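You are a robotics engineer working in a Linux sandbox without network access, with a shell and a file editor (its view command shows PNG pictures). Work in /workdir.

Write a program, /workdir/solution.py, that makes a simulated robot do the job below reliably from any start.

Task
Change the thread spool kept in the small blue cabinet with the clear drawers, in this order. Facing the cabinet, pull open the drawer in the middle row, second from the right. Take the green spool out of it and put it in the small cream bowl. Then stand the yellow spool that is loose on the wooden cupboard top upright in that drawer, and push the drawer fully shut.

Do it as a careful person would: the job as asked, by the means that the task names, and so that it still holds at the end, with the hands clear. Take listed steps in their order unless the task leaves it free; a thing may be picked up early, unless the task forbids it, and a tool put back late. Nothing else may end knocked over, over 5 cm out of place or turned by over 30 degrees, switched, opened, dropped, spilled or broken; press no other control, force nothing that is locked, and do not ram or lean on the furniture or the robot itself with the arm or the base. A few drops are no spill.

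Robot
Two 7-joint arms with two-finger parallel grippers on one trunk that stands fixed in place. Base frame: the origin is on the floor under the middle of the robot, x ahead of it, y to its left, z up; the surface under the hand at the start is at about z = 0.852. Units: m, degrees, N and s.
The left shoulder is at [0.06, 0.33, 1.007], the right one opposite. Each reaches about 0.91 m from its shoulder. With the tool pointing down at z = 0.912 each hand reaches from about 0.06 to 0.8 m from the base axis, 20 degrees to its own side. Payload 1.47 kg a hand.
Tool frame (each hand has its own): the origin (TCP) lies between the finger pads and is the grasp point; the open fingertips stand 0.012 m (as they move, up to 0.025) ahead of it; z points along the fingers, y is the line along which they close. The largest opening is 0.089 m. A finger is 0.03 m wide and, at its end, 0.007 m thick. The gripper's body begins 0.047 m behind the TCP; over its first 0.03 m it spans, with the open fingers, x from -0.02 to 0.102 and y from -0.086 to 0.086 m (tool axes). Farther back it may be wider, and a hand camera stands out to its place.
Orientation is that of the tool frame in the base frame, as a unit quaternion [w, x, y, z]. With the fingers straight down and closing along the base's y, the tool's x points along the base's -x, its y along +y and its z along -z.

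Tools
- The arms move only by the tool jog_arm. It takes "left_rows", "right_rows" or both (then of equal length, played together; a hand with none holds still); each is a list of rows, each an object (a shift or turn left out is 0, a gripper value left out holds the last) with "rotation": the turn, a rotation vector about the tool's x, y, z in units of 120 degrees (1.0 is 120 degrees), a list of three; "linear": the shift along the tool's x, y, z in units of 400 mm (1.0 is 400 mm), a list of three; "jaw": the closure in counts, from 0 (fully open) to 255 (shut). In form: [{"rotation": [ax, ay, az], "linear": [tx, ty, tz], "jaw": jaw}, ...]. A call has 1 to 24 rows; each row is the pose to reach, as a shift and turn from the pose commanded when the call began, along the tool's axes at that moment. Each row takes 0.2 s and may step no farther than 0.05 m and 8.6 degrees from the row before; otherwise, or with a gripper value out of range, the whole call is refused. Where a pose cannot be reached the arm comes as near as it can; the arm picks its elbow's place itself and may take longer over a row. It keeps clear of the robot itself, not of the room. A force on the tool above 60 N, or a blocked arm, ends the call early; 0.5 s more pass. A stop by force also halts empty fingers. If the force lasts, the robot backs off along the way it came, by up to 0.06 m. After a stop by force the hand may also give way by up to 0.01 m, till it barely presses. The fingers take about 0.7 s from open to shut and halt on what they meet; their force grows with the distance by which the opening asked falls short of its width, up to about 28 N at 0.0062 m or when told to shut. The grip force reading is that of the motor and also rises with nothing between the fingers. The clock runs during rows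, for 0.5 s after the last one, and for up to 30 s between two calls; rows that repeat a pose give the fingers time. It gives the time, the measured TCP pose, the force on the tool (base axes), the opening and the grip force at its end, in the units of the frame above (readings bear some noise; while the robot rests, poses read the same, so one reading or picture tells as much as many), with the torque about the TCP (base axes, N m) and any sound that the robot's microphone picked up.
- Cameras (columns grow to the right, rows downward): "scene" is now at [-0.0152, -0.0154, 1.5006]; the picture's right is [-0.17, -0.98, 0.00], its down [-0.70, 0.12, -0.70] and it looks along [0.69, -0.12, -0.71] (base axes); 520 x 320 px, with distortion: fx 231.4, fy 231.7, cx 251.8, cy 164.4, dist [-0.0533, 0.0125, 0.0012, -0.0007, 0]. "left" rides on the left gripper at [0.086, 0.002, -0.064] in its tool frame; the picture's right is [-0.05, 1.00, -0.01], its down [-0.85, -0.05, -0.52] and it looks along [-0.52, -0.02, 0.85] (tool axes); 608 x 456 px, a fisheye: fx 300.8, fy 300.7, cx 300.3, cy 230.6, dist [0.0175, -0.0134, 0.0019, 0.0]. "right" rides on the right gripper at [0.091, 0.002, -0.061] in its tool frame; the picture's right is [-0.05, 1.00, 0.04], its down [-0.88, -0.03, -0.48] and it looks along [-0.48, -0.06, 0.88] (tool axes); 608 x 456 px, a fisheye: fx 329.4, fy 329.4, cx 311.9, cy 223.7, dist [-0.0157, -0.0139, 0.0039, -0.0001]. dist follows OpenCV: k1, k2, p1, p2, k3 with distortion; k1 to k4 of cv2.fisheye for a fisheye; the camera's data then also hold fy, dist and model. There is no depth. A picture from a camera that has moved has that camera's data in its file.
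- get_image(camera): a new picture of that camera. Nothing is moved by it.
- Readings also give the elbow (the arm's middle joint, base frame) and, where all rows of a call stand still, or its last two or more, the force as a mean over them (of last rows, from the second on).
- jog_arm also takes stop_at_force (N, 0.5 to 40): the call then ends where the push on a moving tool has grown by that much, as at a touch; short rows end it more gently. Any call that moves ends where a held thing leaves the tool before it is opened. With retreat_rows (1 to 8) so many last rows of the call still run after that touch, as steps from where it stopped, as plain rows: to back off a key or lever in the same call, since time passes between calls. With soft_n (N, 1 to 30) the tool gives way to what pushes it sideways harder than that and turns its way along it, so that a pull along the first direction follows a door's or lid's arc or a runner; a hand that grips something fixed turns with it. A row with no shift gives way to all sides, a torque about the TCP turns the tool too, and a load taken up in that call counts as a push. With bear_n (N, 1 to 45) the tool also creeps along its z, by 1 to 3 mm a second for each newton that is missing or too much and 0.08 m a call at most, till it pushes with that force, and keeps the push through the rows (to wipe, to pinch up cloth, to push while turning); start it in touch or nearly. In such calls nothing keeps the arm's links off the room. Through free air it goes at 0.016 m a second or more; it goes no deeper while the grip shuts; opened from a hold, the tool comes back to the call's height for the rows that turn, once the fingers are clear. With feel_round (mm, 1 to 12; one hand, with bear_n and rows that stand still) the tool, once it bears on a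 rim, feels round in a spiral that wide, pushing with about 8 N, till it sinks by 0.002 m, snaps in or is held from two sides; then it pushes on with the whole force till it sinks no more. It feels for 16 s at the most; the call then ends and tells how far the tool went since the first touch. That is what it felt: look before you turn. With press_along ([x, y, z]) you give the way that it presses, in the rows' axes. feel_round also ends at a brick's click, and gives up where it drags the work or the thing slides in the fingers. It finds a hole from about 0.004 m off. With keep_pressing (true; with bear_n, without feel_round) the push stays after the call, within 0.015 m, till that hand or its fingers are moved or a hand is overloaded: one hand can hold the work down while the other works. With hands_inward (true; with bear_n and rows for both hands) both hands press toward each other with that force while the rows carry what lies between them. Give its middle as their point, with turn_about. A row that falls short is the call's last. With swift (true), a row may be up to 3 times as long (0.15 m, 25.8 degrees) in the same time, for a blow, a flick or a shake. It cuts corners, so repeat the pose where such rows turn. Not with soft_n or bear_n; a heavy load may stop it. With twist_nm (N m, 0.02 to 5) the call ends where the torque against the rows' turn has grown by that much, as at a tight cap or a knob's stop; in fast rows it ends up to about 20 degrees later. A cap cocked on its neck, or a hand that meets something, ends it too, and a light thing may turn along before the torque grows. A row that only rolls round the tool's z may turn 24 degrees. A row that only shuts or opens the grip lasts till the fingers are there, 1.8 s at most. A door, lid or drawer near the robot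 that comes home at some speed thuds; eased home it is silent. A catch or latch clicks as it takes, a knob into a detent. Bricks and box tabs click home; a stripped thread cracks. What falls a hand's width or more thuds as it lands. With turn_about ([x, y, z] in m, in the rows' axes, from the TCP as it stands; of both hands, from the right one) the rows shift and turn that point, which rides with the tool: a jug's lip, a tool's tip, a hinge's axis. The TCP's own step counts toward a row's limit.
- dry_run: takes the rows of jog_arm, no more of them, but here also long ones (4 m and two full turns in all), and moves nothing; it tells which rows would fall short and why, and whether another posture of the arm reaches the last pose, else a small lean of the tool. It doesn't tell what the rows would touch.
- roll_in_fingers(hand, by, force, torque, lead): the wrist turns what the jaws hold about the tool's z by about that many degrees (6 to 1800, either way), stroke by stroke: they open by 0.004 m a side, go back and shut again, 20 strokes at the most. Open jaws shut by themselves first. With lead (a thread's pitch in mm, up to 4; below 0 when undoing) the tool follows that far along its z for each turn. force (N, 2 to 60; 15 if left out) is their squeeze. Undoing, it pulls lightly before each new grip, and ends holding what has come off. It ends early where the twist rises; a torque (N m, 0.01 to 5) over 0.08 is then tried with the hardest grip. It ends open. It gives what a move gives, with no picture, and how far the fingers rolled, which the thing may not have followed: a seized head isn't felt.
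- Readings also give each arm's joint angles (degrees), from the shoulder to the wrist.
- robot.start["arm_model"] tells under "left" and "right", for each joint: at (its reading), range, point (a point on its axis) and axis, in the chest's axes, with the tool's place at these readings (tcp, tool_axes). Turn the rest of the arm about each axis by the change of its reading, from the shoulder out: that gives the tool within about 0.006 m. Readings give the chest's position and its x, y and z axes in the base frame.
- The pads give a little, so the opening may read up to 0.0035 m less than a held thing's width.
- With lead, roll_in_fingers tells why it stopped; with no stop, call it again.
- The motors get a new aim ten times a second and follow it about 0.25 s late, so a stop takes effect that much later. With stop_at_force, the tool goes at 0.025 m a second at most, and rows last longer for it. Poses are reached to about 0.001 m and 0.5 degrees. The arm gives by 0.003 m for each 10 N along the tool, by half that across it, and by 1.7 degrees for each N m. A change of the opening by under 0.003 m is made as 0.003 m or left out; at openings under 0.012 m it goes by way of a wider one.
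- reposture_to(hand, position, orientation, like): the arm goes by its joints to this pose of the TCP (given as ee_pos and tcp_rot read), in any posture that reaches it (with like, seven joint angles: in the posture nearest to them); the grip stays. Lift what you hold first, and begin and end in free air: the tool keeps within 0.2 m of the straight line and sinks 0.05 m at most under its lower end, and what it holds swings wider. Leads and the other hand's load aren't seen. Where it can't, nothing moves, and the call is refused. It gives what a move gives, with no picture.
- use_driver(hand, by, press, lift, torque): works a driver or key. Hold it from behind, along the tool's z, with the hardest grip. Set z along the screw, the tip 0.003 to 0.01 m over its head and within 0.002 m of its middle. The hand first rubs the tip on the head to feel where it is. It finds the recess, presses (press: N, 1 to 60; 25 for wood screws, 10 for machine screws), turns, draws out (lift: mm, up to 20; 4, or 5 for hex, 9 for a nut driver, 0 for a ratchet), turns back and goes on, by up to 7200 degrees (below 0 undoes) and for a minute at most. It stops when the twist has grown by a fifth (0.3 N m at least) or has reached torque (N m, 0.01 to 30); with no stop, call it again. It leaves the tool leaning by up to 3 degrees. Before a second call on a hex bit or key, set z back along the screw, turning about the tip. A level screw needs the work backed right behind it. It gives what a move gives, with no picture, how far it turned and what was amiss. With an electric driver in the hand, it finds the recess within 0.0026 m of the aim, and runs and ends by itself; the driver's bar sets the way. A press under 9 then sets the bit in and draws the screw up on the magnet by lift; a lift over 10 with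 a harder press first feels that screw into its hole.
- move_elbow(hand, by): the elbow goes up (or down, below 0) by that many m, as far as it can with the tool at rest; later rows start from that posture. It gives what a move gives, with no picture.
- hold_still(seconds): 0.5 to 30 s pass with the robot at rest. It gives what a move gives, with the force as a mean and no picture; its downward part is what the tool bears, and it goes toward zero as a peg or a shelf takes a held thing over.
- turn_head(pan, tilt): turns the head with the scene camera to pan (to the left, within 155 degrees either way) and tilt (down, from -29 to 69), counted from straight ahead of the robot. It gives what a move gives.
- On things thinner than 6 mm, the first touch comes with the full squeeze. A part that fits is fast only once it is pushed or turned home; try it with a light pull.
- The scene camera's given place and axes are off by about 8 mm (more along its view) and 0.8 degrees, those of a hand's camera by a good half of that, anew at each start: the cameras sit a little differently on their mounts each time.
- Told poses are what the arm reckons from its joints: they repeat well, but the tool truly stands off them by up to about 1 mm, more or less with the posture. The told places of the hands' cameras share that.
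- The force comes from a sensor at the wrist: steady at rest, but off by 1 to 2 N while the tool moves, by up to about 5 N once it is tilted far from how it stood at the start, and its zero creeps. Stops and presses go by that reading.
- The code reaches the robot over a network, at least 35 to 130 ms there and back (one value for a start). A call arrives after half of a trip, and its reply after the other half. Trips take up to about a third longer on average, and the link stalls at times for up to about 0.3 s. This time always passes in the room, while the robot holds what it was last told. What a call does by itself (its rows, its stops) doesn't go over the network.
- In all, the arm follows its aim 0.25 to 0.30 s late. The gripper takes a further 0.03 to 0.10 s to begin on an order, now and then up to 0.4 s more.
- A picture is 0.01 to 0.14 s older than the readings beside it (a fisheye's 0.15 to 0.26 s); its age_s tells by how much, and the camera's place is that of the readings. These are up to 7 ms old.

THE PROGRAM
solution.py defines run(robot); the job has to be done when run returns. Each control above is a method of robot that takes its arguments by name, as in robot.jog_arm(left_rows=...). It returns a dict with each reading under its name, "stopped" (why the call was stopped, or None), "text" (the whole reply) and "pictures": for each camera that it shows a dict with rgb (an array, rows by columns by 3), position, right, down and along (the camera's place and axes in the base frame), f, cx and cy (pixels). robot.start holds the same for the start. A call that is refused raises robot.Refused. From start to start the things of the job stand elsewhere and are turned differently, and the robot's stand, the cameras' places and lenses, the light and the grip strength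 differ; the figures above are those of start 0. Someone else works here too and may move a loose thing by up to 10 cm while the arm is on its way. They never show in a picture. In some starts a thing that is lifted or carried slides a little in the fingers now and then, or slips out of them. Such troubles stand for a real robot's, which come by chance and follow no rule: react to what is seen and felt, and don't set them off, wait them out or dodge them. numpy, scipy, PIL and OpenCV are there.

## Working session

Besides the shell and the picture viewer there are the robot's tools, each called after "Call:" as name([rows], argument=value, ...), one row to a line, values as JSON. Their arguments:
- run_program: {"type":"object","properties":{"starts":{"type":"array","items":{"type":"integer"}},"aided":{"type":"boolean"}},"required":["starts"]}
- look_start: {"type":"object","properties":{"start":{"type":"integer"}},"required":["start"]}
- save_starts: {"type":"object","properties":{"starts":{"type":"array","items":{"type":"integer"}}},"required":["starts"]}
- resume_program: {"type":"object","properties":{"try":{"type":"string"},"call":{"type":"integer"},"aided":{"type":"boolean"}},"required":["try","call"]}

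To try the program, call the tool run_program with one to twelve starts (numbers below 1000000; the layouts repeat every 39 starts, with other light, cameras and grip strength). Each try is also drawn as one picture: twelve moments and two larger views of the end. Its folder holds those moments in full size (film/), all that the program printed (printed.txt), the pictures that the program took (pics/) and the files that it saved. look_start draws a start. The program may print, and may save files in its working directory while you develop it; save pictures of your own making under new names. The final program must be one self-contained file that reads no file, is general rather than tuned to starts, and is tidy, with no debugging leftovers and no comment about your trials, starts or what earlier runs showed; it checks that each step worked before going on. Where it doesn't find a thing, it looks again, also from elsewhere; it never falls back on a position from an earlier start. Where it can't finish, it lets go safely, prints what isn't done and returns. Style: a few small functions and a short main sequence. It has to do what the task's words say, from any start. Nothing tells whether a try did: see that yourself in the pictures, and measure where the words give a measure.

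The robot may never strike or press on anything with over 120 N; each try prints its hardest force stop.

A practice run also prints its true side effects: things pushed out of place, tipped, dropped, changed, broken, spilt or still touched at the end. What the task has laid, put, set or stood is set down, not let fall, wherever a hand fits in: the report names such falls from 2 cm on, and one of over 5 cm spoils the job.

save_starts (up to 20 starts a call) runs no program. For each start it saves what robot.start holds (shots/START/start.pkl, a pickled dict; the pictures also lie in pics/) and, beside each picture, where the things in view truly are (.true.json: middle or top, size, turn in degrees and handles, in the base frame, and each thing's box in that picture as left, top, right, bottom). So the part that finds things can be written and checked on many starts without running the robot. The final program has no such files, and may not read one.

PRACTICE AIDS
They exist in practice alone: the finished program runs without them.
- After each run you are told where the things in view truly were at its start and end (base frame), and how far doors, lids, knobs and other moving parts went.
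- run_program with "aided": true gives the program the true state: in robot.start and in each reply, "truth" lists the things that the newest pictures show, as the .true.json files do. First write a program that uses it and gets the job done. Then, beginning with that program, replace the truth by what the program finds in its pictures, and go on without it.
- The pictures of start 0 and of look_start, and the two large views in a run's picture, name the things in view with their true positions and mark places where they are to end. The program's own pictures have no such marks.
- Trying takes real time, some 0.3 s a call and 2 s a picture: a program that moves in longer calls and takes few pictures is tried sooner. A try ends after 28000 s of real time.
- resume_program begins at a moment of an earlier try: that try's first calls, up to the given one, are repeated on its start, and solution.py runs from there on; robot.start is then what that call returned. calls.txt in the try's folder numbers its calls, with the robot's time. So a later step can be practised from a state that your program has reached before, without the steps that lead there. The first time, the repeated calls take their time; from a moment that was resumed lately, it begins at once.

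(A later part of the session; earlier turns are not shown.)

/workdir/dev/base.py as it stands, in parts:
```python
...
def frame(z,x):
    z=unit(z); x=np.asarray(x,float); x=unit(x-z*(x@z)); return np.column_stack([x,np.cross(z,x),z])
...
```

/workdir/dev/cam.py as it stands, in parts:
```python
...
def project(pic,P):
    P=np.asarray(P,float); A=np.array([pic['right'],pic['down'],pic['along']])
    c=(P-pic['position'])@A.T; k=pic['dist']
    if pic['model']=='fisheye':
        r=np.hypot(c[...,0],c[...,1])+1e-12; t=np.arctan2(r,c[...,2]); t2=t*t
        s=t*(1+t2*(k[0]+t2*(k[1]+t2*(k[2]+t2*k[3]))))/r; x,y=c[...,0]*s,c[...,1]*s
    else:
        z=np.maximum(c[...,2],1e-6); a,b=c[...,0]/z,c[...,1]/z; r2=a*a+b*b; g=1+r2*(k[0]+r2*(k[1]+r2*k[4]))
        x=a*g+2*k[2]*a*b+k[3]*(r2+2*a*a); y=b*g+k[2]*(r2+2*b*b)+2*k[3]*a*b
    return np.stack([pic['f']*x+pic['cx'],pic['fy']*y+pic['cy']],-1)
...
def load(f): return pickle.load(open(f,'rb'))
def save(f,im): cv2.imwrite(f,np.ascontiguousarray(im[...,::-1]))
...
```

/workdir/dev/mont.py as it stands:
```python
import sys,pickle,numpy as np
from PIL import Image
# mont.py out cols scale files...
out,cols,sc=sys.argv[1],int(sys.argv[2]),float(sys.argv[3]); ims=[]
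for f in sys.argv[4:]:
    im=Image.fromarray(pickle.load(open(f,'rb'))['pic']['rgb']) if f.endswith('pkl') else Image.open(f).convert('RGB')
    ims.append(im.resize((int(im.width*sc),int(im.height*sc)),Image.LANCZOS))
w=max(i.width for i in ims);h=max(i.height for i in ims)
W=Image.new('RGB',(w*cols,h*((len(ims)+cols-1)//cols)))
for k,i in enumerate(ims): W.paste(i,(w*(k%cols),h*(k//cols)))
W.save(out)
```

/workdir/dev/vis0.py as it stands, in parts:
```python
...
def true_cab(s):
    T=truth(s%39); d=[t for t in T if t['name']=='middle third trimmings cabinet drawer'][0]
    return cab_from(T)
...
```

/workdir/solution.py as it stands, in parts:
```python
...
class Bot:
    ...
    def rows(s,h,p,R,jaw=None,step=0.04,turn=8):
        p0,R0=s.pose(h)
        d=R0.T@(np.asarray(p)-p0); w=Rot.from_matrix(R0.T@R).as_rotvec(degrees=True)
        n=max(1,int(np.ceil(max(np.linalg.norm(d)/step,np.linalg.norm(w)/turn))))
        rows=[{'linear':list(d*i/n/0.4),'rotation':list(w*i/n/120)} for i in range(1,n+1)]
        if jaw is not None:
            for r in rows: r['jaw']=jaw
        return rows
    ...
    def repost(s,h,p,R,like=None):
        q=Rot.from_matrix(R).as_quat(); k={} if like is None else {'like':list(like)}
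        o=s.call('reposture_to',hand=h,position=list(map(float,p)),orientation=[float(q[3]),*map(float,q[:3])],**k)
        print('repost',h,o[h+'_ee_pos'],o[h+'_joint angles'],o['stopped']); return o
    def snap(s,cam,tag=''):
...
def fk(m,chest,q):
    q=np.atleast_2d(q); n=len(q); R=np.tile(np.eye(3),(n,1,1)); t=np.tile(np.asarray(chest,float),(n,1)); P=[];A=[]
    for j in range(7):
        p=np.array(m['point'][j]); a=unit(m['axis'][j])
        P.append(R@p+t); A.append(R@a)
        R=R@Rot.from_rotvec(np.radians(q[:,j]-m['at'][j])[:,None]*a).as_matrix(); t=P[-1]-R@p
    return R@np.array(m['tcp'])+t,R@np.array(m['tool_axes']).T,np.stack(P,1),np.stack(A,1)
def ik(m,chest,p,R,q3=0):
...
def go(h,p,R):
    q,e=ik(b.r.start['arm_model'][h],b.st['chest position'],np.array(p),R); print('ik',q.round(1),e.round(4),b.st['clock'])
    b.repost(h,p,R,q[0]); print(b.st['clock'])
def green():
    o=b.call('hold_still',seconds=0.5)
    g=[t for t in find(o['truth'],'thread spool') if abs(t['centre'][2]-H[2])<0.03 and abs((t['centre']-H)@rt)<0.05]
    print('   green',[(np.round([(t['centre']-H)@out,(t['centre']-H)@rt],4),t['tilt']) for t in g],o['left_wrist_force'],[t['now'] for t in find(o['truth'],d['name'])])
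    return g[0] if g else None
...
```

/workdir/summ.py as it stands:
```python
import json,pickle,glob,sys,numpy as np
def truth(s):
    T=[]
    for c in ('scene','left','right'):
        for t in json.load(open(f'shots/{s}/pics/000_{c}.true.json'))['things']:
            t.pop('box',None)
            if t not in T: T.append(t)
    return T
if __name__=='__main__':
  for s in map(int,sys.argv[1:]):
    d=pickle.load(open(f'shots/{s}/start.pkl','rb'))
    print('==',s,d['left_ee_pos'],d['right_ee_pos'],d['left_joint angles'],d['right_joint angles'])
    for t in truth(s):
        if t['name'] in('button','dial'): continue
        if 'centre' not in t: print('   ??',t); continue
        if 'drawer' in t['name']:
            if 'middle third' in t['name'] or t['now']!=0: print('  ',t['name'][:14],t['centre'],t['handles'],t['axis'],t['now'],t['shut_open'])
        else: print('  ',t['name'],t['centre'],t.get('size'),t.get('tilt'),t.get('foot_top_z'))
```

```bash
cd /workdir; cat > dev/p1.py <<'E'
"""Change the thread spool in the small blue cabinet.

Everything is planned in the work frame. Its origin is on the cupboard top under the middle of
the wanted drawer's shut front; x points out of the cabinet, y to the right as one faces it.
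"""
import itertools
from dataclasses import dataclass, field, replace

import cv2
import numpy as np
from numpy.linalg import inv, norm
from scipy.ndimage import map_coordinates
from scipy.spatial.transform import Rotation

# The cabinet's proportions, in m at scale 1. Its place and scale are measured.
COLUMN, ROW = 0.1079, 0.0714
LEFT_END, RIGHT_END, BACK, ROOF = -0.277, 0.169, -0.175, 0.221
TRAVEL, INNER_LENGTH, INNER_HALF, WALL = 0.132, 0.153, 0.0463, 0.004
FLOOR, RIM = 0.0837, 0.139
TAB_HEIGHT, TAB_HALF, TAB_DEPTH = 0.1153, 0.0315, 0.018

FULL_OPENING = 0.0889
UP = np.array([0.0, 0.0, 1.0])


class Stuck(Exception):
    """A step could not be done."""


@dataclass
class Spool:
    pose: np.ndarray  # of its middle, with z along its axis
    radius: float
    height: float

    @property
    def place(self):
        return self.pose[:3, 3]

    @property
    def upright(self):
        return abs(self.pose[2, 2]) > 0.9


@dataclass
class World:
    frame: np.ndarray = field(default_factory=lambda: np.eye(4))  # work frame in the base frame
    scale: float = 1.0
    drawn: float = 0.0  # how far the drawer stands out
    bowl: np.ndarray = None  # x, y, radius, height
    others: list = field(default_factory=list)  # the same for each thing to keep clear of
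    spools: dict = field(default_factory=dict)  # by colour, those that are not in a hand


# ---------------------------------------------------------------- geometry

def unit(v):
    return v / (norm(v, axis=-1, keepdims=True) + 1e-12)


def stack(*columns):
    return np.stack(np.broadcast_arrays(*columns), -1).astype(float)


def grid(*axes):
    return stack(*np.meshgrid(*axes, indexing="ij")).reshape(-1, len(axes))


def pose(place=(0, 0, 0), angles=(0, 0, 0)):
    """4 x 4 transforms from places and from turns about z, y and x in degrees."""
    place, angles = np.broadcast_arrays(place, angles)
    result = np.tile(np.eye(4), place.shape[:-1] + (1, 1))
    result[..., :3, :3] = Rotation.from_euler("ZYX", np.radians(angles)).as_matrix()
    result[..., :3, 3] = place
    return result


def moved(transform, points):
    return points @ transform[..., :3, :3].swapaxes(-1, -2) + transform[..., None, :3, 3]


def straddle(edges, width, count):
    """Pairs of points on either side of edges that are given as (from, to, across)."""
    return np.concatenate([np.linspace(a, b, count)[:, None] + np.outer([-width, width], across)
                           for a, b, across in edges]).reshape(-1, 3)


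def climb(score, seeds, spread, keep=1, rounds=10):
    """Maximises a score of many guesses at once from the best seeds; gives (guess, score)."""
    rng, seeds, found = np.random.default_rng(0), np.atleast_2d(seeds), []
    marks = np.concatenate([score(part) for part in np.array_split(seeds, 1 + len(seeds) // 2000)])
    for guess in seeds[np.argsort(-marks)[:keep]]:
        shape = np.eye(len(guess))
        for _ in range(rounds):
            steps = rng.multivariate_normal(np.zeros(len(guess)), shape, 128)
            best = steps[np.argsort(-score(guess + steps * spread))[:16]]
            guess = guess + best.mean(0) * spread
            shape = 0.3 * shape + 0.7 * best.T @ best / len(best)
        found.append((guess, score(guess[None])[0]))
    return max(found, key=lambda each: each[1])


def fingertip(opening):
    """How far the fingertips stand ahead of the TCP; the fingers swing on links."""
    return np.sqrt(0.055 ** 2 - (opening / 2 - 0.009) ** 2) - 0.030


# ---------------------------------------------------------------- seeing

class View:
    """A picture that can be read at points of the work frame."""

    def __init__(self, picture, world, arm=None):
        self.picture, self.world, self.arm = picture, world, arm
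        self.told = np.eye(4)
        self.told[:3] = stack(*(picture[key] for key in ("right", "down", "along", "position")))
        self.rgb = cv2.GaussianBlur(np.float32(picture["rgb"]), (0, 0), 0.7)
        self.red, self.green, self.blue = cv2.split(np.log(self.rgb + 10))
        self.hidden = np.zeros(self.red.shape, np.uint8)
        if arm:
            self.tool, self.opening = world.frame @ arm.tool, arm.opening

    @property
    def eye(self):
        """The camera's pose in the work frame, corrected for how it sits on its mount."""
        fix = self.tool @ self.arm.mount @ inv(self.tool) if self.arm else np.eye(4)
        return inv(self.world.frame) @ fix @ self.told

    def pixels(self, points):
        lens, k = self.picture, self.picture["dist"]
        x, y, z = np.moveaxis(moved(inv(self.eye), points), -1, 0)
        off = np.hypot(x, y) + 1e-9
        if lens["model"] == "fisheye":
            radius, terms = np.arctan2(off, z), [*k[::-1], 1]
        else:
            radius, terms = off / np.maximum(z, 1e-3), [k[4], k[1], k[0], 1]
        gain = radius * np.polyval(terms, np.minimum(radius ** 2, 3)) / off
        return lens["f"] * x * gain + lens["cx"], lens["fy"] * y * gain + lens["cy"]

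    def hide_fingers(self):
        """Marks the pixels that the camera's own fingers cover."""
        y, z = self.opening / 2 - 0.002, fingertip(self.opening)
        finger = np.vstack([grid([-0.017, 0.017], [y, y + 0.013], [z + 0.002]),
                            grid([-0.017, 0.017], [y, y + 0.02], [z - 0.04]),
                            grid([-0.017, 0.017], [y - 0.01, y + 0.05], [z - 0.08])])
        for side in (1, -1):
            corners = moved(inv(self.world.frame) @ self.tool, finger * [1, side, 1])
            hull = cv2.convexHull(np.int32(stack(*self.pixels(corners))))
            cv2.fillConvexPoly(self.hidden, hull, 1)

    def reader(self, image, blur=0.0):
        """A function from points to the image's values there, NaN where they are not seen."""
        image = np.float32(image)
        image = np.where(self.hidden, np.nan, cv2.GaussianBlur(image, (0, 0), blur) if blur else image)
        return lambda points: map_coordinates(image, self.pixels(points)[::-1], order=1, cval=np.nan)

    def colour(self, name, blur=0.0):
        """A reader for how surely (0 to 1) a colour is seen, judged against the cupboard's wood."""
        top = grid(np.linspace(0.02, 0.25, 24), np.linspace(-0.25, 0.6, 80), [0]) * self.world.scale
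        warm, light = (tint - np.nanpercentile(self.reader(tint)(top), 65)
                       for tint in (self.red - self.green, self.green - self.blue))
        excess = {"yellow": np.minimum(light - 0.45, 2 * (0.45 - abs(warm))) / 0.4,
                  "green": np.minimum(-warm - 0.45, light + 0.12) / 0.25,
                  "wood": np.minimum(warm + light + 0.17, 0.35 - warm) / 0.15}[name]
        return self.reader(np.clip(0.5 + excess, 0, 1), blur)


def contrast(values, soft=1.0):
    """The mean step down from the first to the second of each pair of values."""
    return np.nan_to_num(np.arcsinh((values[..., ::2] - values[..., 1::2]) / soft)).mean(-1)


def finger_outline(opening, width):
    y, z = opening / 2, fingertip(opening)
    one = straddle([((0.015, y + 0.007, z - 0.002), (0.015, y + 0.007, z - 0.012), (0, -1, 0)),
                    ((0.0145, y + 0.003, z), (0.0145, y + 0.006, z), (-0.7, 0, -0.7)),
                    ((-0.011, y, z - 0.001), (0.011, y, z - 0.001), (0, 1, -0.5)),
                    ((-0.014, y, z - 0.004), (-0.014, y, z - 0.03), (0, 1, 0))], width, 8)
    return np.vstack([one, one * [1, -1, 1]])


def calibrate(arm, views):
    """Finds how a hand's camera is shifted on its mount from where it sees the black fingers."""
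    for width, spread in ((0.005, 0.007), (0.002, 0.003), (0.0006, 0.001)):
        parts = [(view.reader(view.rgb.max(2), 800 * width), inv(view.world.frame) @ view.tool,
                  finger_outline(view.opening, width)) for view in views]

        def score(shifts):
            return sum(contrast(read(moved(tool, outline - shifts[:, None])), 10)
                       for read, tool, outline in parts)

        arm.mount = pose(climb(score, np.zeros(3), spread)[0]) @ arm.mount
    for view in views:
        view.hide_fingers()


def drawer_outlines(width):
    """Pairs (blue frame, clear front) round the drawers, less the two an open drawer blurs."""
    y, low, high = 0.0492, 0.0803, 0.1403
    one = straddle([((0, -0.04, low), (0, 0.04, low), UP),
                    ((0, -0.04, high), (0, 0.04, high), -UP),
                    ((0, -y, 0.09), (0, -y, 0.13), (0, 1, 0)),
                    ((0, y, 0.09), (0, y, 0.13), (0, -1, 0))], width, 4)
    return np.vstack([one + (-WALL, column * COLUMN, row * ROW)
                      for column in (-2, -1, 0, 1) for row in (-1, 0, 1) if column or row == 1])


def cabinet_sketch():
    """A few pairs (blue, not blue) that tell the cabinet from afar."""
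    pairs = []
    for y in np.arange(-2, 2) * COLUMN:
        pairs += [(-0.03, y, ROOF), (0, y, 0.175), (BACK + 0.03, y, ROOF), (BACK, y, ROOF + 0.04),
                  (0, y, 0.005), (0.04, y, 0)]
        for z in 0.039 + np.arange(3) * ROW:
            pairs += [(0, y - COLUMN / 2, z - ROW / 2), (0, y, z), (0, y + COLUMN / 2, z), (0, y, z)]
    for y, out in ((LEFT_END, -0.04), (RIGHT_END, 0.04)):
        for x, z in ((-0.13, ROOF), (-0.05, ROOF), (0, 0.146), (0, 0.075)):
            pairs += [(x, y - out / (2 if x else 8), z), (x if x else 0.02, y + out, z + 0.02)]
    return np.array(pairs)


def placed(guesses, points):
    """The cabinet's points for guesses of (x, y, z, turn, scale)."""
    frames = pose(guesses[:, :3], stack(guesses[:, 3], 0, 0))
    return moved(frames, points * guesses[:, 4, None, None])


def spot_cabinet(world, views):
    """Sets the work frame roughly, by a search of all the space before the robot."""
    world.frame = np.eye(4)
    masks = [view.blue - view.red - np.median(view.blue - view.red) > 0.38 for view in views]
    space = grid(np.arange(0.2, 1.3, 0.025), np.arange(-1, 1, 0.025), np.arange(0.8, 1.15, 0.025))
    votes = sum(np.nan_to_num(view.reader(mask, 10)(space)) ** 0.5 for view, mask in zip(views, masks))
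    rng, weight = np.random.default_rng(0), np.float64(votes) ** 8 + 1e-12
    middles = space[rng.choice(len(space), 40000, p=weight / weight.sum())]
    facing = np.degrees(np.arctan2(middles[:, 1], middles[:, 0])) + 180
    guess = stack(*middles.T, facing + rng.uniform(-35, 35, 40000), rng.uniform(0.82, 1.1, 40000))
    guess[:, :3] = placed(guess, np.array([[0.05, 0.054, -0.18]]))[:, 0]
    for blur, spread, keep in ((4, 0.015, 12), (1.5, 0.006, 1)):
        readers = [view.reader(mask, blur * (2 if view.arm else 1)) for view, mask in zip(views, masks)]

        def score(guesses, sketch=cabinet_sketch()):
            points = placed(guesses, sketch)
            return sum(contrast(read(points), 0.2) for read in readers)

        guess, _ = climb(score, guess, spread * np.array([1, 1, 1, 300, 2]), keep)
    world.frame, world.scale = pose(guess[:3], (guess[3], 0, 0)), guess[4]


def fit_cabinet(world, views):
    """Refines the work frame, the scale and one hand camera's tilt; tells how well they fit."""
    tools = [inv(world.frame) @ view.tool for view in views]
    guess = np.array([0, 0, 0, 0, world.scale, 0, 0, 0])
    for width, blur, tilt in ((0.004, 2.0, 0.0), (0.002, 0.8, 0.2), (0.0012, 0.0, 0.1)):
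        readers, outlines = [view.reader(-view.rgb[..., 0], blur) for view in views], drawer_outlines(width)

        def score(guesses):
            points, untilt = placed(guesses, outlines), inv(pose(angles=guesses[:, 5:]))
            return np.mean([contrast(read(moved(tool @ untilt @ inv(tool), points)), 15)
                            for read, tool in zip(readers, tools)], 0) - 0.01 * (guesses[:, 5:] ** 2).sum(1)

        guess, _ = climb(score, guess, [width] * 3 + [150 * width, 2 * width] + [tilt] * 3, rounds=16)
    world.frame, world.scale = world.frame @ pose(guess[:3], (guess[3], 0, 0)), guess[4]
    views[0].arm.mount = pose(angles=guess[5:]) @ views[0].arm.mount
E
cat > dev/off.py <<'E'
import sys,pickle,time,json,glob; sys.path.insert(0,'/workdir/dev')
from vis0 import true_cab,cab_from,load,save,truth
exec(open('/workdir/dev/p1.py').read())
class FakeArm:
    def __init__(s,world,name): s.world=world; s.name=name; s.mount=np.eye(4)
    def at(s,st):
        q=st[s.name+'_tcp_rot']; T=pose(st[s.name+'_ee_pos']); T[:3,:3]=Rotation.from_quat([*q[1:],q[0]]).as_matrix()
        s.tool=inv(s.world.frame)@T; s.opening=st[s.name+'_opening']; return s
def cab_err(w,x):
    E=inv(pose(x[:3],(np.degrees(x[3]),0,0)))@w.frame
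    return np.r_[(moved(E,np.array([[0,0,0.115*w.scale]]))[0]-[0,0,0.115*x[4]])*1000,np.degrees(E[1,0]),(w.scale/x[4]-1)*100]
E
cat > t.py <<'E'
exec(open('dev/off.py').read())
for s in range(int(sys.argv[1]),39,2):
    d=load(f'shots/{s}/start.pkl'); w=World(); t=time.time()
    V=[View(d['pictures']['scene'],w)]
    for h in('left','right'):
        a=FakeArm(w,h).at(d); V.append(View(d['pictures'][h],w,a)); calibrate(a,V[-1:])
    spot_cabinet(w,V); print(s,cab_err(w,true_cab(s)).round(1),round(time.time()-t,1),flush=True)
E
export OMP_NUM_THREADS=1; (python3 t.py 0 > o0.txt & python3 t.py 1 > o1.txt; wait); paste o0.txt o1.txt
```

```text
0 [-11.5   2.4 -11.8   0.7  -1.1] 1.6	1 [-3.8  1.4 -6.4 -0.  -0.8] 1.7
2 [-8.5  1.9  0.1 -0.1 -0.3] 1.5	3 [-51.2  -3.3 -28.7   0.7   2.6] 1.5
4 [-1.8  1.5 -0.1  0.1 -1.8] 1.5	5 [ -5.5  -0.2 -11.3  -2.6   0.9] 1.6
6 [-3.6  1.9 -6.6  1.3 -2.2] 1.5	7 [-5.6  1.2  1.  -1.2 -0.7] 1.5
8 [ 1.7 -1.5  2.8 -0.3 -2.3] 1.5	9 [-3.5  0.8 -0.3  0.6 -0.5] 1.5
10 [ 9.2 -3.4  7.4 -1.  -2.3] 1.6	11 [-2.2 -2.7 -6.1  1.5 -1.6] 1.6
12 [-12.3  -5.  -13.7  -0.3   0.6] 1.9	13 [-29.5   2.8 -20.2   1.3   3.6] 1.6
14 [-22.5  -3.5 -17.4   2.2  -1.2] 1.6	15 [-4.8  3.7 -1.1 -1.4  0.4] 1.6
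16 [-14.   -2.8  -7.    0.7   0.6] 1.5	17 [-8.6  3.2 -5.9  0.6  0. ] 1.6
18 [-3.9 -0.5 -6.1  0.7 -0.8] 1.5	19 [-26.2   3.  -22.6  -0.4   2.4] 1.6
20 [-3.8  0.3 -6.7 -0.7 -1.8] 1.4	21 [-14.7   1.9  -9.1   0.2   0.9] 1.5
22 [-6.8  2.8 -8.2 -0.8 -0.4] 1.4	23 [-2.5  1.4 -4.6  0.7 -0.3] 1.7
24 [ -9.7  -1.2 -15.4   0.2   1.8] 1.5	25 [-17.8   1.4  -6.4  -0.    0.9] 1.5
26 [ 0.4 -2.9  2.9 -2.4 -2.4] 1.5	27 [12.2 -9.6  0.7 -2.1 -9. ] 1.6
28 [-2.  -0.4  2.4  0.1 -0.8] 1.6	29 [-5.1  6.3 -3.3  3.1 -2. ] 1.5
30 [-5.8  2.5 -1.6  0.5 -1.8] 1.5	31 [-3.4 -3.6  0.5  1.6 -2.6] 1.5
32 [-304.9   40.7 -145.3   13.    -7.1] 1.4	33 [-7.5 -1.7 -6.2  0.8 -2. ] 1.7
34 [-4.1  1.1  1.4  0.9 -2.3] 1.7	35 [-27.2   1.7 -20.5   1.6   5. ] 1.8
36 [-5.5 -0.2  5.4  0.1  0.3] 1.7	37 [-3.1  2.2 -1.7 -0.1 -1.6] 1.6
38 [-2.8 -2.8  1.1  0.9 -0.5] 1.5	
```

```bash
cd /workdir; cat > dev/p3.py <<'E'


# ---------------------------------------------------------------- planning

def solids(world):
    """The room as boxes (low corner, high corner) and rings (x, y, inner, outer, height)."""
    front, side = world.drawn / world.scale, INNER_HALF + WALL
    rear = front - INNER_LENGTH - WALL
    boxes = [((-9, -9, -9), (9, 9, 0)),
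             ((-9, -9, 0), (BACK, 9, 9)),
             ((-9, -9, 0), (9, LEFT_END - WALL_GAP, 9)),
             ((BACK, LEFT_END, 0), (0, -side, ROOF)),
             ((BACK, side, 0), (0, RIGHT_END, ROOF)),
             ((BACK, -side, 0), (0, side, FLOOR)),
             ((BACK, -side, RIM), (0, side, ROOF)),
             ((rear, -side, FLOOR - WALL), (front, side, FLOOR)),
             ((rear, -side, FLOOR), (front, -INNER_HALF, RIM)),
             ((rear, INNER_HALF, FLOOR), (front, side, RIM)),
             ((front - WALL, -side, FLOOR), (front, side, RIM))]
    for x, left, right, row in ((front, -TAB_HALF, TAB_HALF, 0),
                                (0, LEFT_END, TAB_HALF - COLUMN, 0), (0, COLUMN - TAB_HALF, RIGHT_END, 0),
                                (0, LEFT_END, RIGHT_END, -1), (0, LEFT_END, RIGHT_END, 1)):
        z = TAB_HEIGHT + row * ROW
        boxes.append(((x, left, z - 0.002), (x + TAB_DEPTH, min(right, COLUMN + TAB_HALF), z + 0.002)))
    rings = [(x, y, -radius, radius, height) for x, y, radius, height in world.others]
    rings += [(*s.place[:2], -0.03, 0.03, s.place[2] + 0.03) for s in world.spools.values()]
    if world.bowl is not None:
        x, y, radius, height = world.bowl
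        rings += [(x, y, inner * radius, radius + 0.003, level * height)
                  for inner, level in ((-1, BOWL_FLOOR), (0.5, 0.4), (0.68, 0.65), (0.84, 1.1))]
    return np.array(boxes) * world.scale, rings


def clearance(world, transforms, balls):
    """The least gap between the room and balls (x, y, z, radius) carried by each transform."""
    x, y, z = np.float32(np.moveaxis(moved(transforms, balls[..., :3]), -1, 0)).copy()
    boxes, rings = solids(world)
    least = np.full(x.shape, np.float32(9))

    def beyond(values, low, high):
        return (values - np.clip(values, float(low), float(high))) ** 2

    for low, high in boxes:
        least = np.minimum(least, sum(map(beyond, (x, y, z), low, high)))
    for cx, cy, inner, outer, height in rings:
        least = np.minimum(least, beyond(np.hypot(x - float(cx), y - float(cy)), inner, outer) + beyond(z, 0, height))
    return (np.sqrt(least) - balls[..., 3]).min(-1)


def balls_of(*groups):
    return np.vstack([stack(*np.atleast_2d(points).T, radius) for points, radius in groups])


class Arm:
    """One arm: its readings in the work frame, its shape, its kinematics and its plain moves."""

    def __init__(self, robot, name, state, world):
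        self.robot, self.name, self.state, self.world = robot, name, state, world
        self.model = {key: np.array(value) for key, value in robot.start["arm_model"][name].items()}
        self.mount = np.eye(4)  # correction of the camera's told pose, in tool axes
        self.told_eye = inv(self.tool) @ View(robot.start["pictures"][name], world).eye
        self.load = None  # the spool in the hand, in tool axes

    @property
    def tool(self):
        result = pose(self.state[self.name + "_ee_pos"])
        result[:3, :3] = Rotation.from_quat(np.roll(self.state[self.name + "_tcp_rot"], -1)).as_matrix()
        return inv(self.world.frame) @ result

    @property
    def joints(self):
        return np.array(self.state[self.name + "_joint angles"])

    @property
    def opening(self):
        return self.state[self.name + "_opening"]

    def hand(self, opening, load=None):
        """Fingers, gripper, camera and a held spool as balls in tool axes."""
        links = [(0, 0.008, -0.045), (0, 0.017, -0.057), (0, 0.025, -0.062),
                 (0, 0.034, -0.065), (0, 0.042, -0.068), (0, 0.038, -0.078)]
        finger = balls_of((grid([-0.012, 0.012], [0.0035], np.linspace(-0.036, -0.003, 8)), 0.0035),
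                          (grid([-0.006, 0, 0.006], [0.0035], [-0.003]), 0.0035),
                          (grid([-0.005, 0.005], [0.0075], np.linspace(-0.04, -0.013, 5)), 0.005),
                          (grid([-0.005, 0.005], [0.008], [-0.05, -0.06]), 0.009),
                          (links, 0.007)) + (0, opening / 2, fingertip(opening), 0)
        camera = (self.mount @ self.told_eye @ (0, 0, -0.0125, 1))[:3]
        body = [(grid([-0.011, 0.011], np.linspace(-0.04, 0.04, 7), [-0.056, -0.07]), 0.011),
                (grid([0], [-0.018, 0.018], [-0.1, -0.125]), 0.032),
                (grid([0], [0], [-0.15, -0.18]), 0.042),
                (grid([-0.049], [-0.01, 0.01], np.linspace(-0.111, -0.082, 4)), 0.008),
                (np.linspace(camera, (0.033, 0, -0.115), 7), 0.007), (camera, 0.021)]
        if load:
            core = grid([0], [0], np.linspace(-1, 1, 3) * (load.height - load.radius) / 2)
            body.append((moved(load.pose, core), load.radius))
        return np.vstack([finger, finger * (1, -1, 1, 1), balls_of(*body)])

    def forward(self, joints):
        """Tool poses, and a point on and the direction of each joint's axis, for rows of angles."""
        model, points, axes = self.model, [], []
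        link = np.tile(inv(self.world.frame) @ pose(self.state["chest position"]), (len(joints), 1, 1))
        for point, axis, angles in zip(model["point"], unit(model["axis"]), (joints - model["at"]).T):
            points.append(moved(link, point[None])[:, 0])
            axes.append(link[:, :3, :3] @ axis)
            link[:, :3, :3] @= Rotation.from_rotvec(np.outer(np.radians(angles), axis)).as_matrix()
            link[:, :3, 3] = points[-1] - link[:, :3, :3] @ point
        tool = pose(model["tcp"])
        tool[:3, :3] = model["tool_axes"].T
        return link @ tool, np.stack(points, 1), np.stack(axes, 1)

    def solve(self, goals, joints=None):
        """Joint angles for tool poses, with the elbow up, and whether each pose is reached."""
        low, high = (self.model["range"] + (7, -7)).T
        low[3] = 22
        if joints is None:
            wrists = (self.world.frame @ goals @ (0, 0, -0.2, 1))[:, :3] - self.model["point"][0]
            joints = np.tile([0.0, 0, 0, 100, 0, 80, 0], (len(goals), 1))
            joints[:, 0] = np.degrees(np.arctan2(wrists[:, 1], wrists[:, 0])) * self.model["axis"][0, 2]
            tools, _, axes = self.forward(joints)
            now, wanted = tools[:, :3, 1], goals[:, :3, 1]
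            joints[:, 6] = np.degrees(np.arctan2((np.cross(now, wanted) * axes[:, 6]).sum(1),
                                                 (now * wanted).sum(1)))
        joints, busy = np.clip(joints, low, high), np.arange(len(goals))
        for _ in range(30):
            tools, points, axes = self.forward(joints[busy])
            turn = Rotation.from_matrix(goals[busy, :3, :3] @ tools[:, :3, :3].swapaxes(1, 2))
            error = np.hstack([goals[busy, :3, 3] - tools[:, :3, 3], 0.2 * turn.as_rotvec()])
            slopes = np.concatenate([np.cross(axes, tools[:, None, :3, 3] - points), 0.2 * axes], 2)
            ease = np.where((joints[busy] > low) & (joints[busy] < high), (1, 1, 0.1, 1, 1, 1, 1), 0.002)
            eased = slopes * ease[..., None]
            step = eased @ np.linalg.solve(slopes.swapaxes(1, 2) @ eased + 1e-5 * np.eye(6), error[..., None])
            step = np.degrees(step[..., 0])
            joints[busy] = np.clip(joints[busy] + step / np.maximum(1, abs(step).max(1)[:, None] / 15), low, high)
            busy = busy[norm(error, axis=1) > 3e-4]
            if not len(busy):
                break
        return joints, ~np.isin(np.arange(len(goals)), busy)

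    def limbs(self, joints):
        """The arm from the elbow to the gripper as balls, for rows of angles."""
        tools, points, axes = self.forward(joints)
        elbow, wrist, along = points[:, 3], points[:, 4], tools[:, :3, 2]
        forearm = axes[:, 4] * ((elbow - wrist) * axes[:, 4]).sum(1)[:, None]
        parts = [(elbow, 0.1), (wrist, 0.07), (points[:, 6] - 0.08 * along, 0.06), (points[:, 6], 0.045)]
        parts += [(wrist + share * forearm, 0.06) for share in (0.2, 0.4, 0.6, 0.8, 1)]
        return np.stack([stack(*middle.T, radius) for middle, radius in parts], 1)

    def move(self, control, **arguments):
        """Calls a control; tells whether it ran to its end, and notices a lost spool."""
        self.state.update(getattr(self.robot, control)(**arguments))
        if self.load and self.state["stopped"]:
            self.state.update(self.robot.hold_still(seconds=0.5), stopped=self.state["stopped"])
        if self.load and self.opening < self.load.radius:
            self.load = None
            raise Setback("the spool slipped out of the fingers")
        return not self.state["stopped"]

    def grip(self, opening):
        self.move("jog_arm", **{self.name + "_rows": [{"jaw": round(255 * (1 - opening / FULL_OPENING))}]})

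    def glide(self, goal, step=0.02, **limits):
        """Moves the tool in a straight line; tells whether it got there without a stop."""
        while True:
            change = inv(self.tool) @ goal
            shift, turn = change[:3, 3], np.degrees(Rotation.from_matrix(change[:3, :3]).as_rotvec())
            count = 1 + int(max(norm(shift) / step, norm(turn) / 6))
            rows = [{"linear": (share * shift / 0.4).tolist(), "rotation": (share * turn / 120).tolist()}
                    for share in np.arange(1, count + 1) / count]
            through = self.move("jog_arm", **{self.name + "_rows": rows[:24]}, **limits)
            if count <= 24 or not through:
                return through
            step *= 1.2

    def swing(self, joints):
        """Moves by the joints, in stages short enough for the robot to accept."""
        count = 1 + int((abs(joints - self.joints) / (45, 60, 60, 70, 60, 60, 360)).max())
        stages = np.linspace(self.joints, joints, count + 1)[1:]
        for stage, tool in zip(stages, self.world.frame @ self.forward(stages)[0]):
            turn = np.roll(Rotation.from_matrix(tool[:3, :3]).as_quat(), 1)
            try:
                through = self.move("reposture_to", hand=self.name, position=tool[:3, 3].tolist(),
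                                    orientation=turn.tolist(), like=stage.tolist())
            except self.robot.Refused as refusal:
                raise Setback(str(refusal)) from refusal
            if not through:
                raise Setback(self.state["stopped"])

    def travel(self, joints):
        """Goes to a posture by the lowest of a few arched ways that keeps clear of the room."""
        ways, gaps = [], []
        for first, last in ((0, 0), (0, 12), (12, 0), (12, 12), (0, 25), (25, 0), (25, 25), (40, 40)):
            lifted = [end - lift * np.eye(7)[1] for end, lift in ((self.joints, first), (joints, last)) if lift]
            ways.append([*lifted, joints])
            passed = np.vstack([np.linspace(a, b, 40) for a, b in zip([self.joints, *lifted], ways[-1])])
            gaps.append(min(clearance(self.world, self.forward(passed)[0], self.hand(self.opening, self.load)).min(),
                            clearance(self.world, np.eye(4), self.limbs(passed)).min(), 0.025))
        for stage in ways[np.argmax(np.array(gaps) > max(gaps) - 0.002)]:
            self.swing(stage)

    def look(self):
        self.move("hold_still", seconds=0.5)
        self.state.update(self.robot.get_image(camera=self.name))
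        return View(self.state["pictures"][self.name], self.world, self)
E
python3 - <<'E'
s=open('/workdir/dev/p1.py').read()
s=s.replace('''FULL_OPENING = 0.0889
''','''WALL_GAP = 0.19  # the arms go no farther than this past the cabinet's left end
BOWL_FLOOR = 0.22  # the bowl's inner floor as a share of its height

FULL_OPENING = 0.0889
REST = np.array([25.0, -45, 0, 110, 0, 95, -160])  # joint angles: drawn in, high, looking ahead
''').replace('''class Stuck(Exception):
    """A step could not be done."""''','''class Setback(Exception):
    """An attempt at a step did not work."""''')
s=s.replace('''            self.tool, self.opening = world.frame @ arm.tool, arm.opening
''','''            self.tool, self.opening = world.frame @ arm.tool, arm.opening
            self.hide_fingers()
''').replace('''    for width, spread in ((0.005, 0.007),''','''    for view in views:
        view.hidden[:] = 0
    for width, spread in ((0.005, 0.007),''')
open('/workdir/dev/p1.py','w').write(s)
E
cat > dev/p4.py <<'E'


def rate(world, arm, paths, opening):
    """Marks for paths of tool poses (-inf: blocked or out of reach), and the joints at their starts."""
    gaps, joints = np.full(len(paths), 0.012), np.zeros((len(paths), 7))
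    hand, resting = arm.hand(opening), arm.partner.limbs(REST[None])[0]
    resting = np.vstack([resting, [*arm.partner.forward(REST[None])[0][0, :3] @ (0.02, 0, -0.06, 1), 0.1]])
    for stage in paths.swapaxes(0, 1)[::-1]:
        free = gaps > LEAST_GAP
        gaps[free] = np.minimum(gaps[free], clearance(world, stage[free], hand))
    latest, strain = None, np.zeros(len(paths))
    for stage in (paths[:, 0], paths[:, -1]):
        free = gaps > LEAST_GAP
        if not free.any():
            break
        angles, reached = arm.solve(stage[free], None if latest is None else latest[free])
        limbs = arm.limbs(angles)
        apart = norm(limbs[:, :, None, :3] - resting[:, :3], axis=-1) - limbs[:, :, None, 3] - resting[:, 3]
        room = np.minimum(clearance(world, np.eye(4), limbs) - 0.005, apart.min((1, 2)) - 0.04)
        gaps[free] = np.where(reached, np.minimum(gaps[free], room), 0)
        strain[free] += (np.maximum(0, 50 - angles[:, 3]) + np.maximum(0, 25 - angles[:, 5])
                         + np.maximum(0, abs(angles[:, 6]) - 160) + abs(angles[:, 2])) / 200
        if latest is None:
            joints[free] = angles
            latest = joints
    effort = abs(joints - arm.joints) @ (1, 1, 1, 1, 1, 1, 0.3) / 2000
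    return np.where(gaps > LEAST_GAP, np.log(np.maximum(gaps, LEAST_GAP)) - strain - effort, -np.inf), joints


def go(arm, joints):
    """Takes an arm to a posture, after the other one has made room."""
    if abs(arm.partner.joints - REST).max() > 15:
        arm.partner.travel(REST)
    arm.travel(joints)


def peer(world, arm, target, distance, lean=0):
    """A picture of a place from about this distance, with the tool leaning about that much."""
    turns = grid(np.arange(-60, 61, 15), np.arange(-15, 46, 10), [180])
    eye = arm.told_eye[:3, 3] + distance * unit(np.array([-0.4, 0, 1]))
    marks, joints = rate(world, arm, (pose(target, turns) @ pose(-eye))[:, None], arm.opening)
    marks -= (abs(turns[:, 0]) + 2 * abs(turns[:, 1] - lean)) / 100
    if marks.max() == -np.inf:
        return []
    go(arm, joints[marks.argmax()])
    return [arm.look()]


def find_cabinet(robot, world, arms):
    """Draws the arms in, calibrates their cameras and finds roughly where the cabinet stands."""
    views = [View(robot.start["pictures"]["scene"], world)]
    for arm in arms:
        first = View(robot.start["pictures"][arm.name], world, arm)
        arm.swing(REST)
        views += [first, arm.look()]
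        calibrate(arm, views[-2:])
    views.append(View(robot.get_image(camera="scene")["pictures"]["scene"], world))
    spot_cabinet(world, views)
    return views


def wake(robot):
    world, state = World(), dict(robot.start)
    left, right = arms = [Arm(robot, name, state, world) for name in ("left", "right")]
    left.partner, right.partner = right, left
    return world, arms
E
sed -i 's/^UP = np.array/LEAST_GAP = 0.002\nUP = np.array/' dev/p1.py
cat > dev/hook.py <<'E'


import pickle as _pk, time as _tm
np.set_printoptions(precision=4,suppress=True,linewidth=200)
class _Spy:
    def __init__(s,robot): s._r=robot; s.start=robot.start; s.Refused=robot.Refused; s.n=0; s.c=0; s.st=dict(robot.start); s.log=open('log.txt','w'); _pk.dump(dict(robot.start),open('start.pkl','wb'))
    def __getattr__(s,name):
        def f(**k):
            s.c+=1
            try: o=getattr(s._r,name)(**k)
            except s._r.Refused as e:
                print(s.c,name,'REFUSED',e,file=s.log,flush=True); raise
            s.st.update(o)
            if name=='get_image':
                _pk.dump({'pic':o['pictures'][k['camera']],'cam':k['camera'],'st':{a:v for a,v in s.st.items() if a!='pictures'}},open(f"snap{s.n:02d}_{k['camera']}.pkl",'wb')); print(s.c,'SNAP',s.n,k['camera'],file=s.log); s.n+=1
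            elif name!='hold_still':
                h=k.get('hand') or ('left' if 'left_rows' in k else 'right'); rows=k.get(h+'_rows',[{}])
                print(s.c,o['clock'],name[:6],h[0],{a:v for a,v in k.items() if a.startswith(('stop','soft','bear'))} or '',rows[-1].get('jaw',''),o[h+'_ee_pos'],'F',o[h+'_wrist_force'],'op',o[h+'_opening'],[round(v) for v in o[h+'_joint angles']],'dq %d'%abs(np.subtract(k['like'],o[h+'_joint angles'])).max() if 'like' in k else '',(o['stopped'] or '')[:90],[v for a,v in o.items() if 'sound' in a or 'heard' in a] or '',file=s.log,flush=True)
            return o
        return f
_run=run
def run(robot):
    global SPY
    SPY=_Spy(robot); t=_tm.process_time()
    try: _run(SPY)
    finally: SPY.log.close(); print('cpu',round(_tm.process_time()-t))
E
cat > dev/e4.py <<'E'
def run(robot):
    world,arms=wake(robot)
    views=find_cabinet(robot,world,arms)
    world.others=[(0,0.3,0.6,0.25)]
    for arm in arms:
        for aim in ((0.04,-0.04,0.05),(0.06,0.38,0.0)):
            views+=peer(world,arm,np.array(aim)*world.scale,0.42,-5)
        fit_cabinet(world,[v for v in views if v.arm is arm])
    world.others=[(0,0.5,0.15,0.25),(0,0,0.5,0.07)]
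    for arm in arms:
        v=peer(world,arm,np.array([0.02,0,TAB_HEIGHT*world.scale]),0.22,15)
        if v: break
E
cat dev/p1.py dev/p3.py dev/p4.py dev/e4.py dev/hook.py > solution.py
```

```text
(no output)
```

Call:
run_program(starts=[32,8], aided=true)

```text
start 32: the program ran to its end; ended at 41 s after 25 calls; force stops 0; side effects: none; picture: runs/007_start32/film.png
truly, at the start (base frame, m): middle third trimmings cabinet drawer middle [0.669, 0.142, 0.956], slid to 0.0265 (shut 0.0, open 0.133); thread spool middle [0.698, 0.111, 0.963], turned 127.0 degrees; small bowl middle [0.455, 0.331, 0.88], turned 106.0 degrees; thread spool middle [0.41, 0.178, 0.879], turned -179.0 degrees; middle third trimmings cabinet drawer inside top [0.671, 0.142, 0.941], turned -89.0 degrees; button middle [0.668, 0.022, 1.014], turned -68.0 degrees; dial middle [0.517, -0.147, 0.908], turned to 0.0 degrees (shut 0.0, open 355.0); top right trimmings cabinet drawer middle [0.698, 0.035, 1.028], slid to 0.0 (shut 0.0, open 0.133); button middle [0.674, 0.114, 1.014], turned -129.0 degrees; button middle [0.699, 0.065, 1.014], turned -46.0 degrees; drying timer middle [0.517, -0.147, 0.875], turned -89.0 degrees; top third trimmings cabinet drawer middle [0.696, 0.143, 1.028], slid to 0.0 (shut 0.0, open 0.133); button middle [0.682, 0.165, 1.014], turned -18.0 degrees; middle right trimmings cabinet drawer middle [0.698, 0.035, 0.956], slid to 0.0 (shut 0.0, open 0.133); button middle [0.732, 0.023, 1.014], turned -9.0 degrees; button middle [0.694, 0.04, 0.943], turned -129.0 degrees
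truly, at the end (base frame, m): middle third trimmings cabinet drawer middle [0.669, 0.142, 0.956], slid to 0.0265 (shut 0.0, open 0.133); small bowl middle [0.455, 0.331, 0.88], turned 106.0 degrees; thread spool middle [0.41, 0.178, 0.879], turned -179.0 degrees; middle third trimmings cabinet drawer inside top [0.671, 0.142, 0.941], turned -89.0 degrees; button middle [0.674, 0.114, 1.014], turned -129.0 degrees; button middle [0.682, 0.165, 1.014], turned -18.0 degrees; top third trimmings cabinet drawer middle [0.696, 0.143, 1.028], slid to 0.0 (shut 0.0, open 0.133); button middle [0.658, 0.251, 1.014], turned -53.0 degrees; button middle [0.668, 0.022, 1.014], turned -68.0 degrees; top right trimmings cabinet drawer middle [0.698, 0.035, 1.028], slid to 0.0 (shut 0.0, open 0.133); top second trimmings cabinet drawer middle [0.693, 0.251, 1.028], slid to 0.0 (shut 0.0, open 0.133); button middle [0.675, 0.275, 1.014], turned -21.0 degrees; button middle [0.732, 0.023, 1.014], turned -9.0 degrees; crayon middle [0.698, 0.222, 0.945], turned -12.0 degrees; middle right trimmings cabinet drawer middle [0.698, 0.035, 0.956], slid to 0.0 (shut 0.0, open 0.133); middle second trimmings cabinet drawer middle [0.693, 0.251, 0.956], slid to 0.0 (shut 0.0, open 0.133)
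truly, parts that move: middle third trimmings cabinet drawer slides from 0 (shut) to 133 (open) mm: 26.5 at the start, 26.5 to 26.5 on the way, 26.5 at the end; dial turns from 0 (shut) to 355 (open) degrees: 0 at the start, 0 to 0 on the way, 0 at the end; top right trimmings cabinet drawer slides from 0 (shut) to 133 (open) mm: 0 at the start, 0 to 0 on the way, 0 at the end; top third trimmings cabinet drawer slides from 0 (shut) to 133 (open) mm: 0 at the start, 0 to 0 on the way, 0 at the end; middle right trimmings cabinet drawer slides from 0 (shut) to 133 (open) mm: 0 at the start, 0 to 0 on the way, 0 at the end; top second trimmings cabinet drawer slides from 0 (shut) to 133 (open) mm: 0 at the start, 0 to 0 on the way, 0 at the end; top left trimmings cabinet drawer slides from 0 (shut) to 133 (open) mm: 0 at the start, 0 to 0 on the way, 0 at the end; middle second trimmings cabinet drawer slides from 0 (shut) to 133 (open) mm: 0 at the start, 0 to 0 on the way, 0 at the end
cpu 5

start 8: the program ran to its end; ended at 42 s after 27 calls; force stops 0; side effects: none; picture: runs/007_start8/film.png
truly, at the start (base frame, m): middle third trimmings cabinet drawer middle [0.571, 0.601, 0.924], slid to 0.0258 (shut 0.0, open 0.129); thread spool middle [0.541, 0.56, 0.93], turned 146.0 degrees; small bowl middle [0.473, 0.484, 0.851], turned 171.0 degrees; thread spool middle [0.796, 0.517, 0.849], turned 175.0 degrees; middle third trimmings cabinet drawer inside top [0.572, 0.602, 0.909], turned -45.0 degrees; button middle [0.471, 0.668, 0.981], turned -45.0 degrees; top third trimmings cabinet drawer middle [0.589, 0.619, 0.994], slid to 0.0 (shut 0.0, open 0.129); button middle [0.568, 0.64, 0.981], turned 73.0 degrees; button middle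 [0.643, 0.523, 0.981], turned 138.0 degrees; top second trimmings cabinet drawer middle [0.515, 0.695, 0.994], slid to 0.0 (shut 0.0, open 0.129); button middle [0.586, 0.627, 0.981], turned 153.0 degrees; button middle [0.496, 0.705, 0.981], turned -119.0 degrees; button middle [0.397, 0.744, 0.981], turned -45.0 degrees; top right trimmings cabinet drawer middle [0.663, 0.544, 0.994], slid to 0.0 (shut 0.0, open 0.129); button middle [0.531, 0.708, 0.981], turned 1.0 degrees; button middle [0.435, 0.764, 0.981], turned -5.0 degrees
truly, at the end (base frame, m): middle third trimmings cabinet drawer middle [0.571, 0.601, 0.924], slid to 0.0258 (shut 0.0, open 0.129); thread spool middle [0.541, 0.56, 0.93], turned 146.0 degrees; small bowl middle [0.473, 0.484, 0.851], turned 171.0 degrees; thread spool middle [0.796, 0.517, 0.849], turned 175.0 degrees; middle third trimmings cabinet drawer inside top [0.572, 0.602, 0.909], turned -45.0 degrees; top third trimmings cabinet drawer middle [0.589, 0.619, 0.994], slid to 0.0 (shut 0.0, open 0.129); button middle [0.586, 0.627, 0.981], turned 153.0 degrees; button middle [0.568, 0.64, 0.981], turned 73.0 degrees; button middle [0.633, 0.553, 0.981], turned 11.0 degrees; button middle [0.643, 0.523, 0.981], turned 138.0 degrees; button middle [0.471, 0.668, 0.981], turned -45.0 degrees; top right trimmings cabinet drawer middle [0.663, 0.544, 0.994], slid to 0.0 (shut 0.0, open 0.129); top second trimmings cabinet drawer middle [0.515, 0.695, 0.994], slid to 0.0 (shut 0.0, open 0.129); button middle [0.496, 0.705, 0.981], turned -119.0 degrees; button middle [0.68, 0.562, 0.981], turned 12.0 degrees; middle right trimmings cabinet drawer middle [0.663, 0.544, 0.924], slid to 0.0 (shut 0.0, open 0.129)
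truly, parts that move: middle third trimmings cabinet drawer slides from 0 (shut) to 129 (open) mm: 25.8 at the start, 25.8 to 25.8 on the way, 25.8 at the end; top third trimmings cabinet drawer slides from 0 (shut) to 129 (open) mm: 0 at the start, 0 to 0 on the way, 0 at the end; top second trimmings cabinet drawer slides from 0 (shut) to 129 (open) mm: 0 at the start, 0 to 0 on the way, 0 at the end; top right trimmings cabinet drawer slides from 0 (shut) to 129 (open) mm: 0 at the start, 0 to 0 on the way, 0 at the end; top left trimmings cabinet drawer slides from 0 (shut) to 129 (open) mm: 0 at the start, 0 to 0 on the way, 0 at the end; middle second trimmings cabinet drawer slides from 0 (shut) to 129 (open) mm: 0 at the start, 0 to 0 on the way, 0 at the end; middle right trimmings cabinet drawer slides from 0 (shut) to 129 (open) mm: 0 at the start, 0 to 0 on the way, 0 at the end; middle left trimmings cabinet drawer slides from 0 (shut) to 129 (open) mm: 0 at the start, 0 to 0 on the way, 0 at the end
cpu 4
```

```bash
cd /workdir; for r in runs/*_start32 runs/*_start8; do grep -v SNAP $r/log.txt | cut -c1-170; done; python3 dev/mont.py m.png 4 0.75 $(ls runs/*_start32/snap*.pkl runs/*_start8/snap*.pkl); python3 -c "
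from PIL import Image; Image.open('m.png').rotate(180).save('m.png')"
```

```text
1 1.3 repost l   [0.2984, 0.2185, 1.2603] F [-0.3, -0.3, 0.1] op 0.0888 [27, -45, -1, 110, -1, 95, -159] dq 2  
4 4.3 repost r   [0.2986, -0.2194, 1.2607] F [-0.6, 0.1, -0.2] op 0.0888 [27, -45, -1, 110, -1, 95, -159] dq 2  
8 9.9 repost l   [0.4879, 0.1748, 1.2285] F [0.0, -0.3, 0.3] op 0.0888 [21, 0, 0, 74, -2, 101, -158] dq 0  
11 18.2 repost l   [0.4957, -0.1147, 1.1583] F [0.2, 0.0, 0.5] op 0.0888 [46, 22, -2, 62, 4, 82, 166] dq 2  
14 24.0 repost l   [0.4238, 0.0716, 1.2602] F [0.0, 0.0, 0.0] op 0.0888 [35, -11, -1, 85, 2, 89, 3] dq 0  
15 27.9 repost l   [0.2988, 0.2185, 1.2603] F [0.1, -0.1, 0.3] op 0.0888 [27, -45, -1, 110, -1, 95, -159] dq 2  
16 30.7 repost r   [0.4479, 0.0994, 1.202] F [-0.4, 0.0, -0.6] op 0.0888 [45, 14, 6, 64, -7, 87, -161] dq 6  
19 34.2 repost r   [0.5271, -0.2324, 1.1846] F [-0.3, -0.2, 0.1] op 0.0888 [10, 10, 1, 67, 2, 107, -155] dq 0  
22 38.6 repost r   [0.2994, -0.2186, 1.2607] F [0.1, 0.1, -0.9] op 0.0888 [27, -45, -1, 110, -1, 95, -159] dq 2  
23 40.3 repost l   [0.5696, 0.1398, 1.1098] F [0.7, -0.1, 0.0] op 0.0888 [25, 2, -2, 95, -6, 69, -154] dq 2  
1 3.9 repost l   [0.3453, 0.3075, 1.2223] F [-0.1, 0.0, 0.3] op 0.0889 [-8, -37, 7, 109, 4, 98, -3] dq 0  
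2 7.7 repost l   [0.2986, 0.2187, 1.2602] F [0.2, 0.1, 0.0] op 0.0889 [27, -45, -1, 110, -1, 95, -159] dq 2  
5 10.6 repost r   [0.2987, -0.2192, 1.2608] F [0.1, 0.0, -0.7] op 0.0889 [27, -45, -1, 110, -1, 95, -159] dq 2  
9 16.4 repost l   [0.4125, 0.3354, 1.2602] F [-0.1, 0.1, -0.1] op 0.0889 [1, -20, -1, 89, 0, 103, -160] dq 1  
10 18.6 repost l   [0.4558, 0.5355, 1.2122] F [-0.2, 0.0, 0.0] op 0.0889 [-20, 6, -9, 67, 3, 112, -164] dq 9  
13 22.3 repost l   [0.6435, 0.1586, 1.1312] F [-0.7, 0.2, -0.4] op 0.0889 [21, 25, 2, 59, -15, 90, -114] dq 1  
16 25.6 repost l   [0.4743, 0.1822, 1.2496] F [-0.2, 0.6, -0.2] op 0.0889 [18, -10, 5, 84, -7, 92, -138] dq 4  
17 27.1 repost l   [0.2986, 0.2191, 1.2605] F [0.1, 0.4, 0.0] op 0.0889 [27, -45, -1, 110, -1, 95, -159] dq 2  
18 29.4 repost r   [0.4728, -0.0526, 1.2438] F [0.1, 0.0, -0.4] op 0.0889 [32, -8, 3, 87, -4, 79, -161] dq 4  
19 31.7 repost r   [0.5754, 0.1555, 1.0968] F [0.4, -0.2, -0.1] op 0.0889 [44, 30, 2, 64, -9, 62, -161] dq 2  
22 35.6 repost r   [0.4755, -0.055, 1.2431] F [0.3, -0.3, -0.4] op 0.0889 [35, -8, 0, 87, -5, 79, -161] dq 0  
23 37.1 repost r   [0.2987, -0.2191, 1.26] F [0.3, -0.2, -0.1] op 0.0889 [27, -45, -1, 110, -1, 95, -159] dq 2  
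24 39.1 repost l   [0.4483, 0.3297, 1.189] F [-0.1, 0.1, -0.2] op 0.0889 [5, -28, -2, 112, -5, 79, -156] dq 1  
25 41.2 repost l   [0.5026, 0.5279, 1.0786] F [-0.2, 0.1, -0.2] op 0.0889 [-21, -10, -1, 114, -7, 63, -154] dq 1  
```

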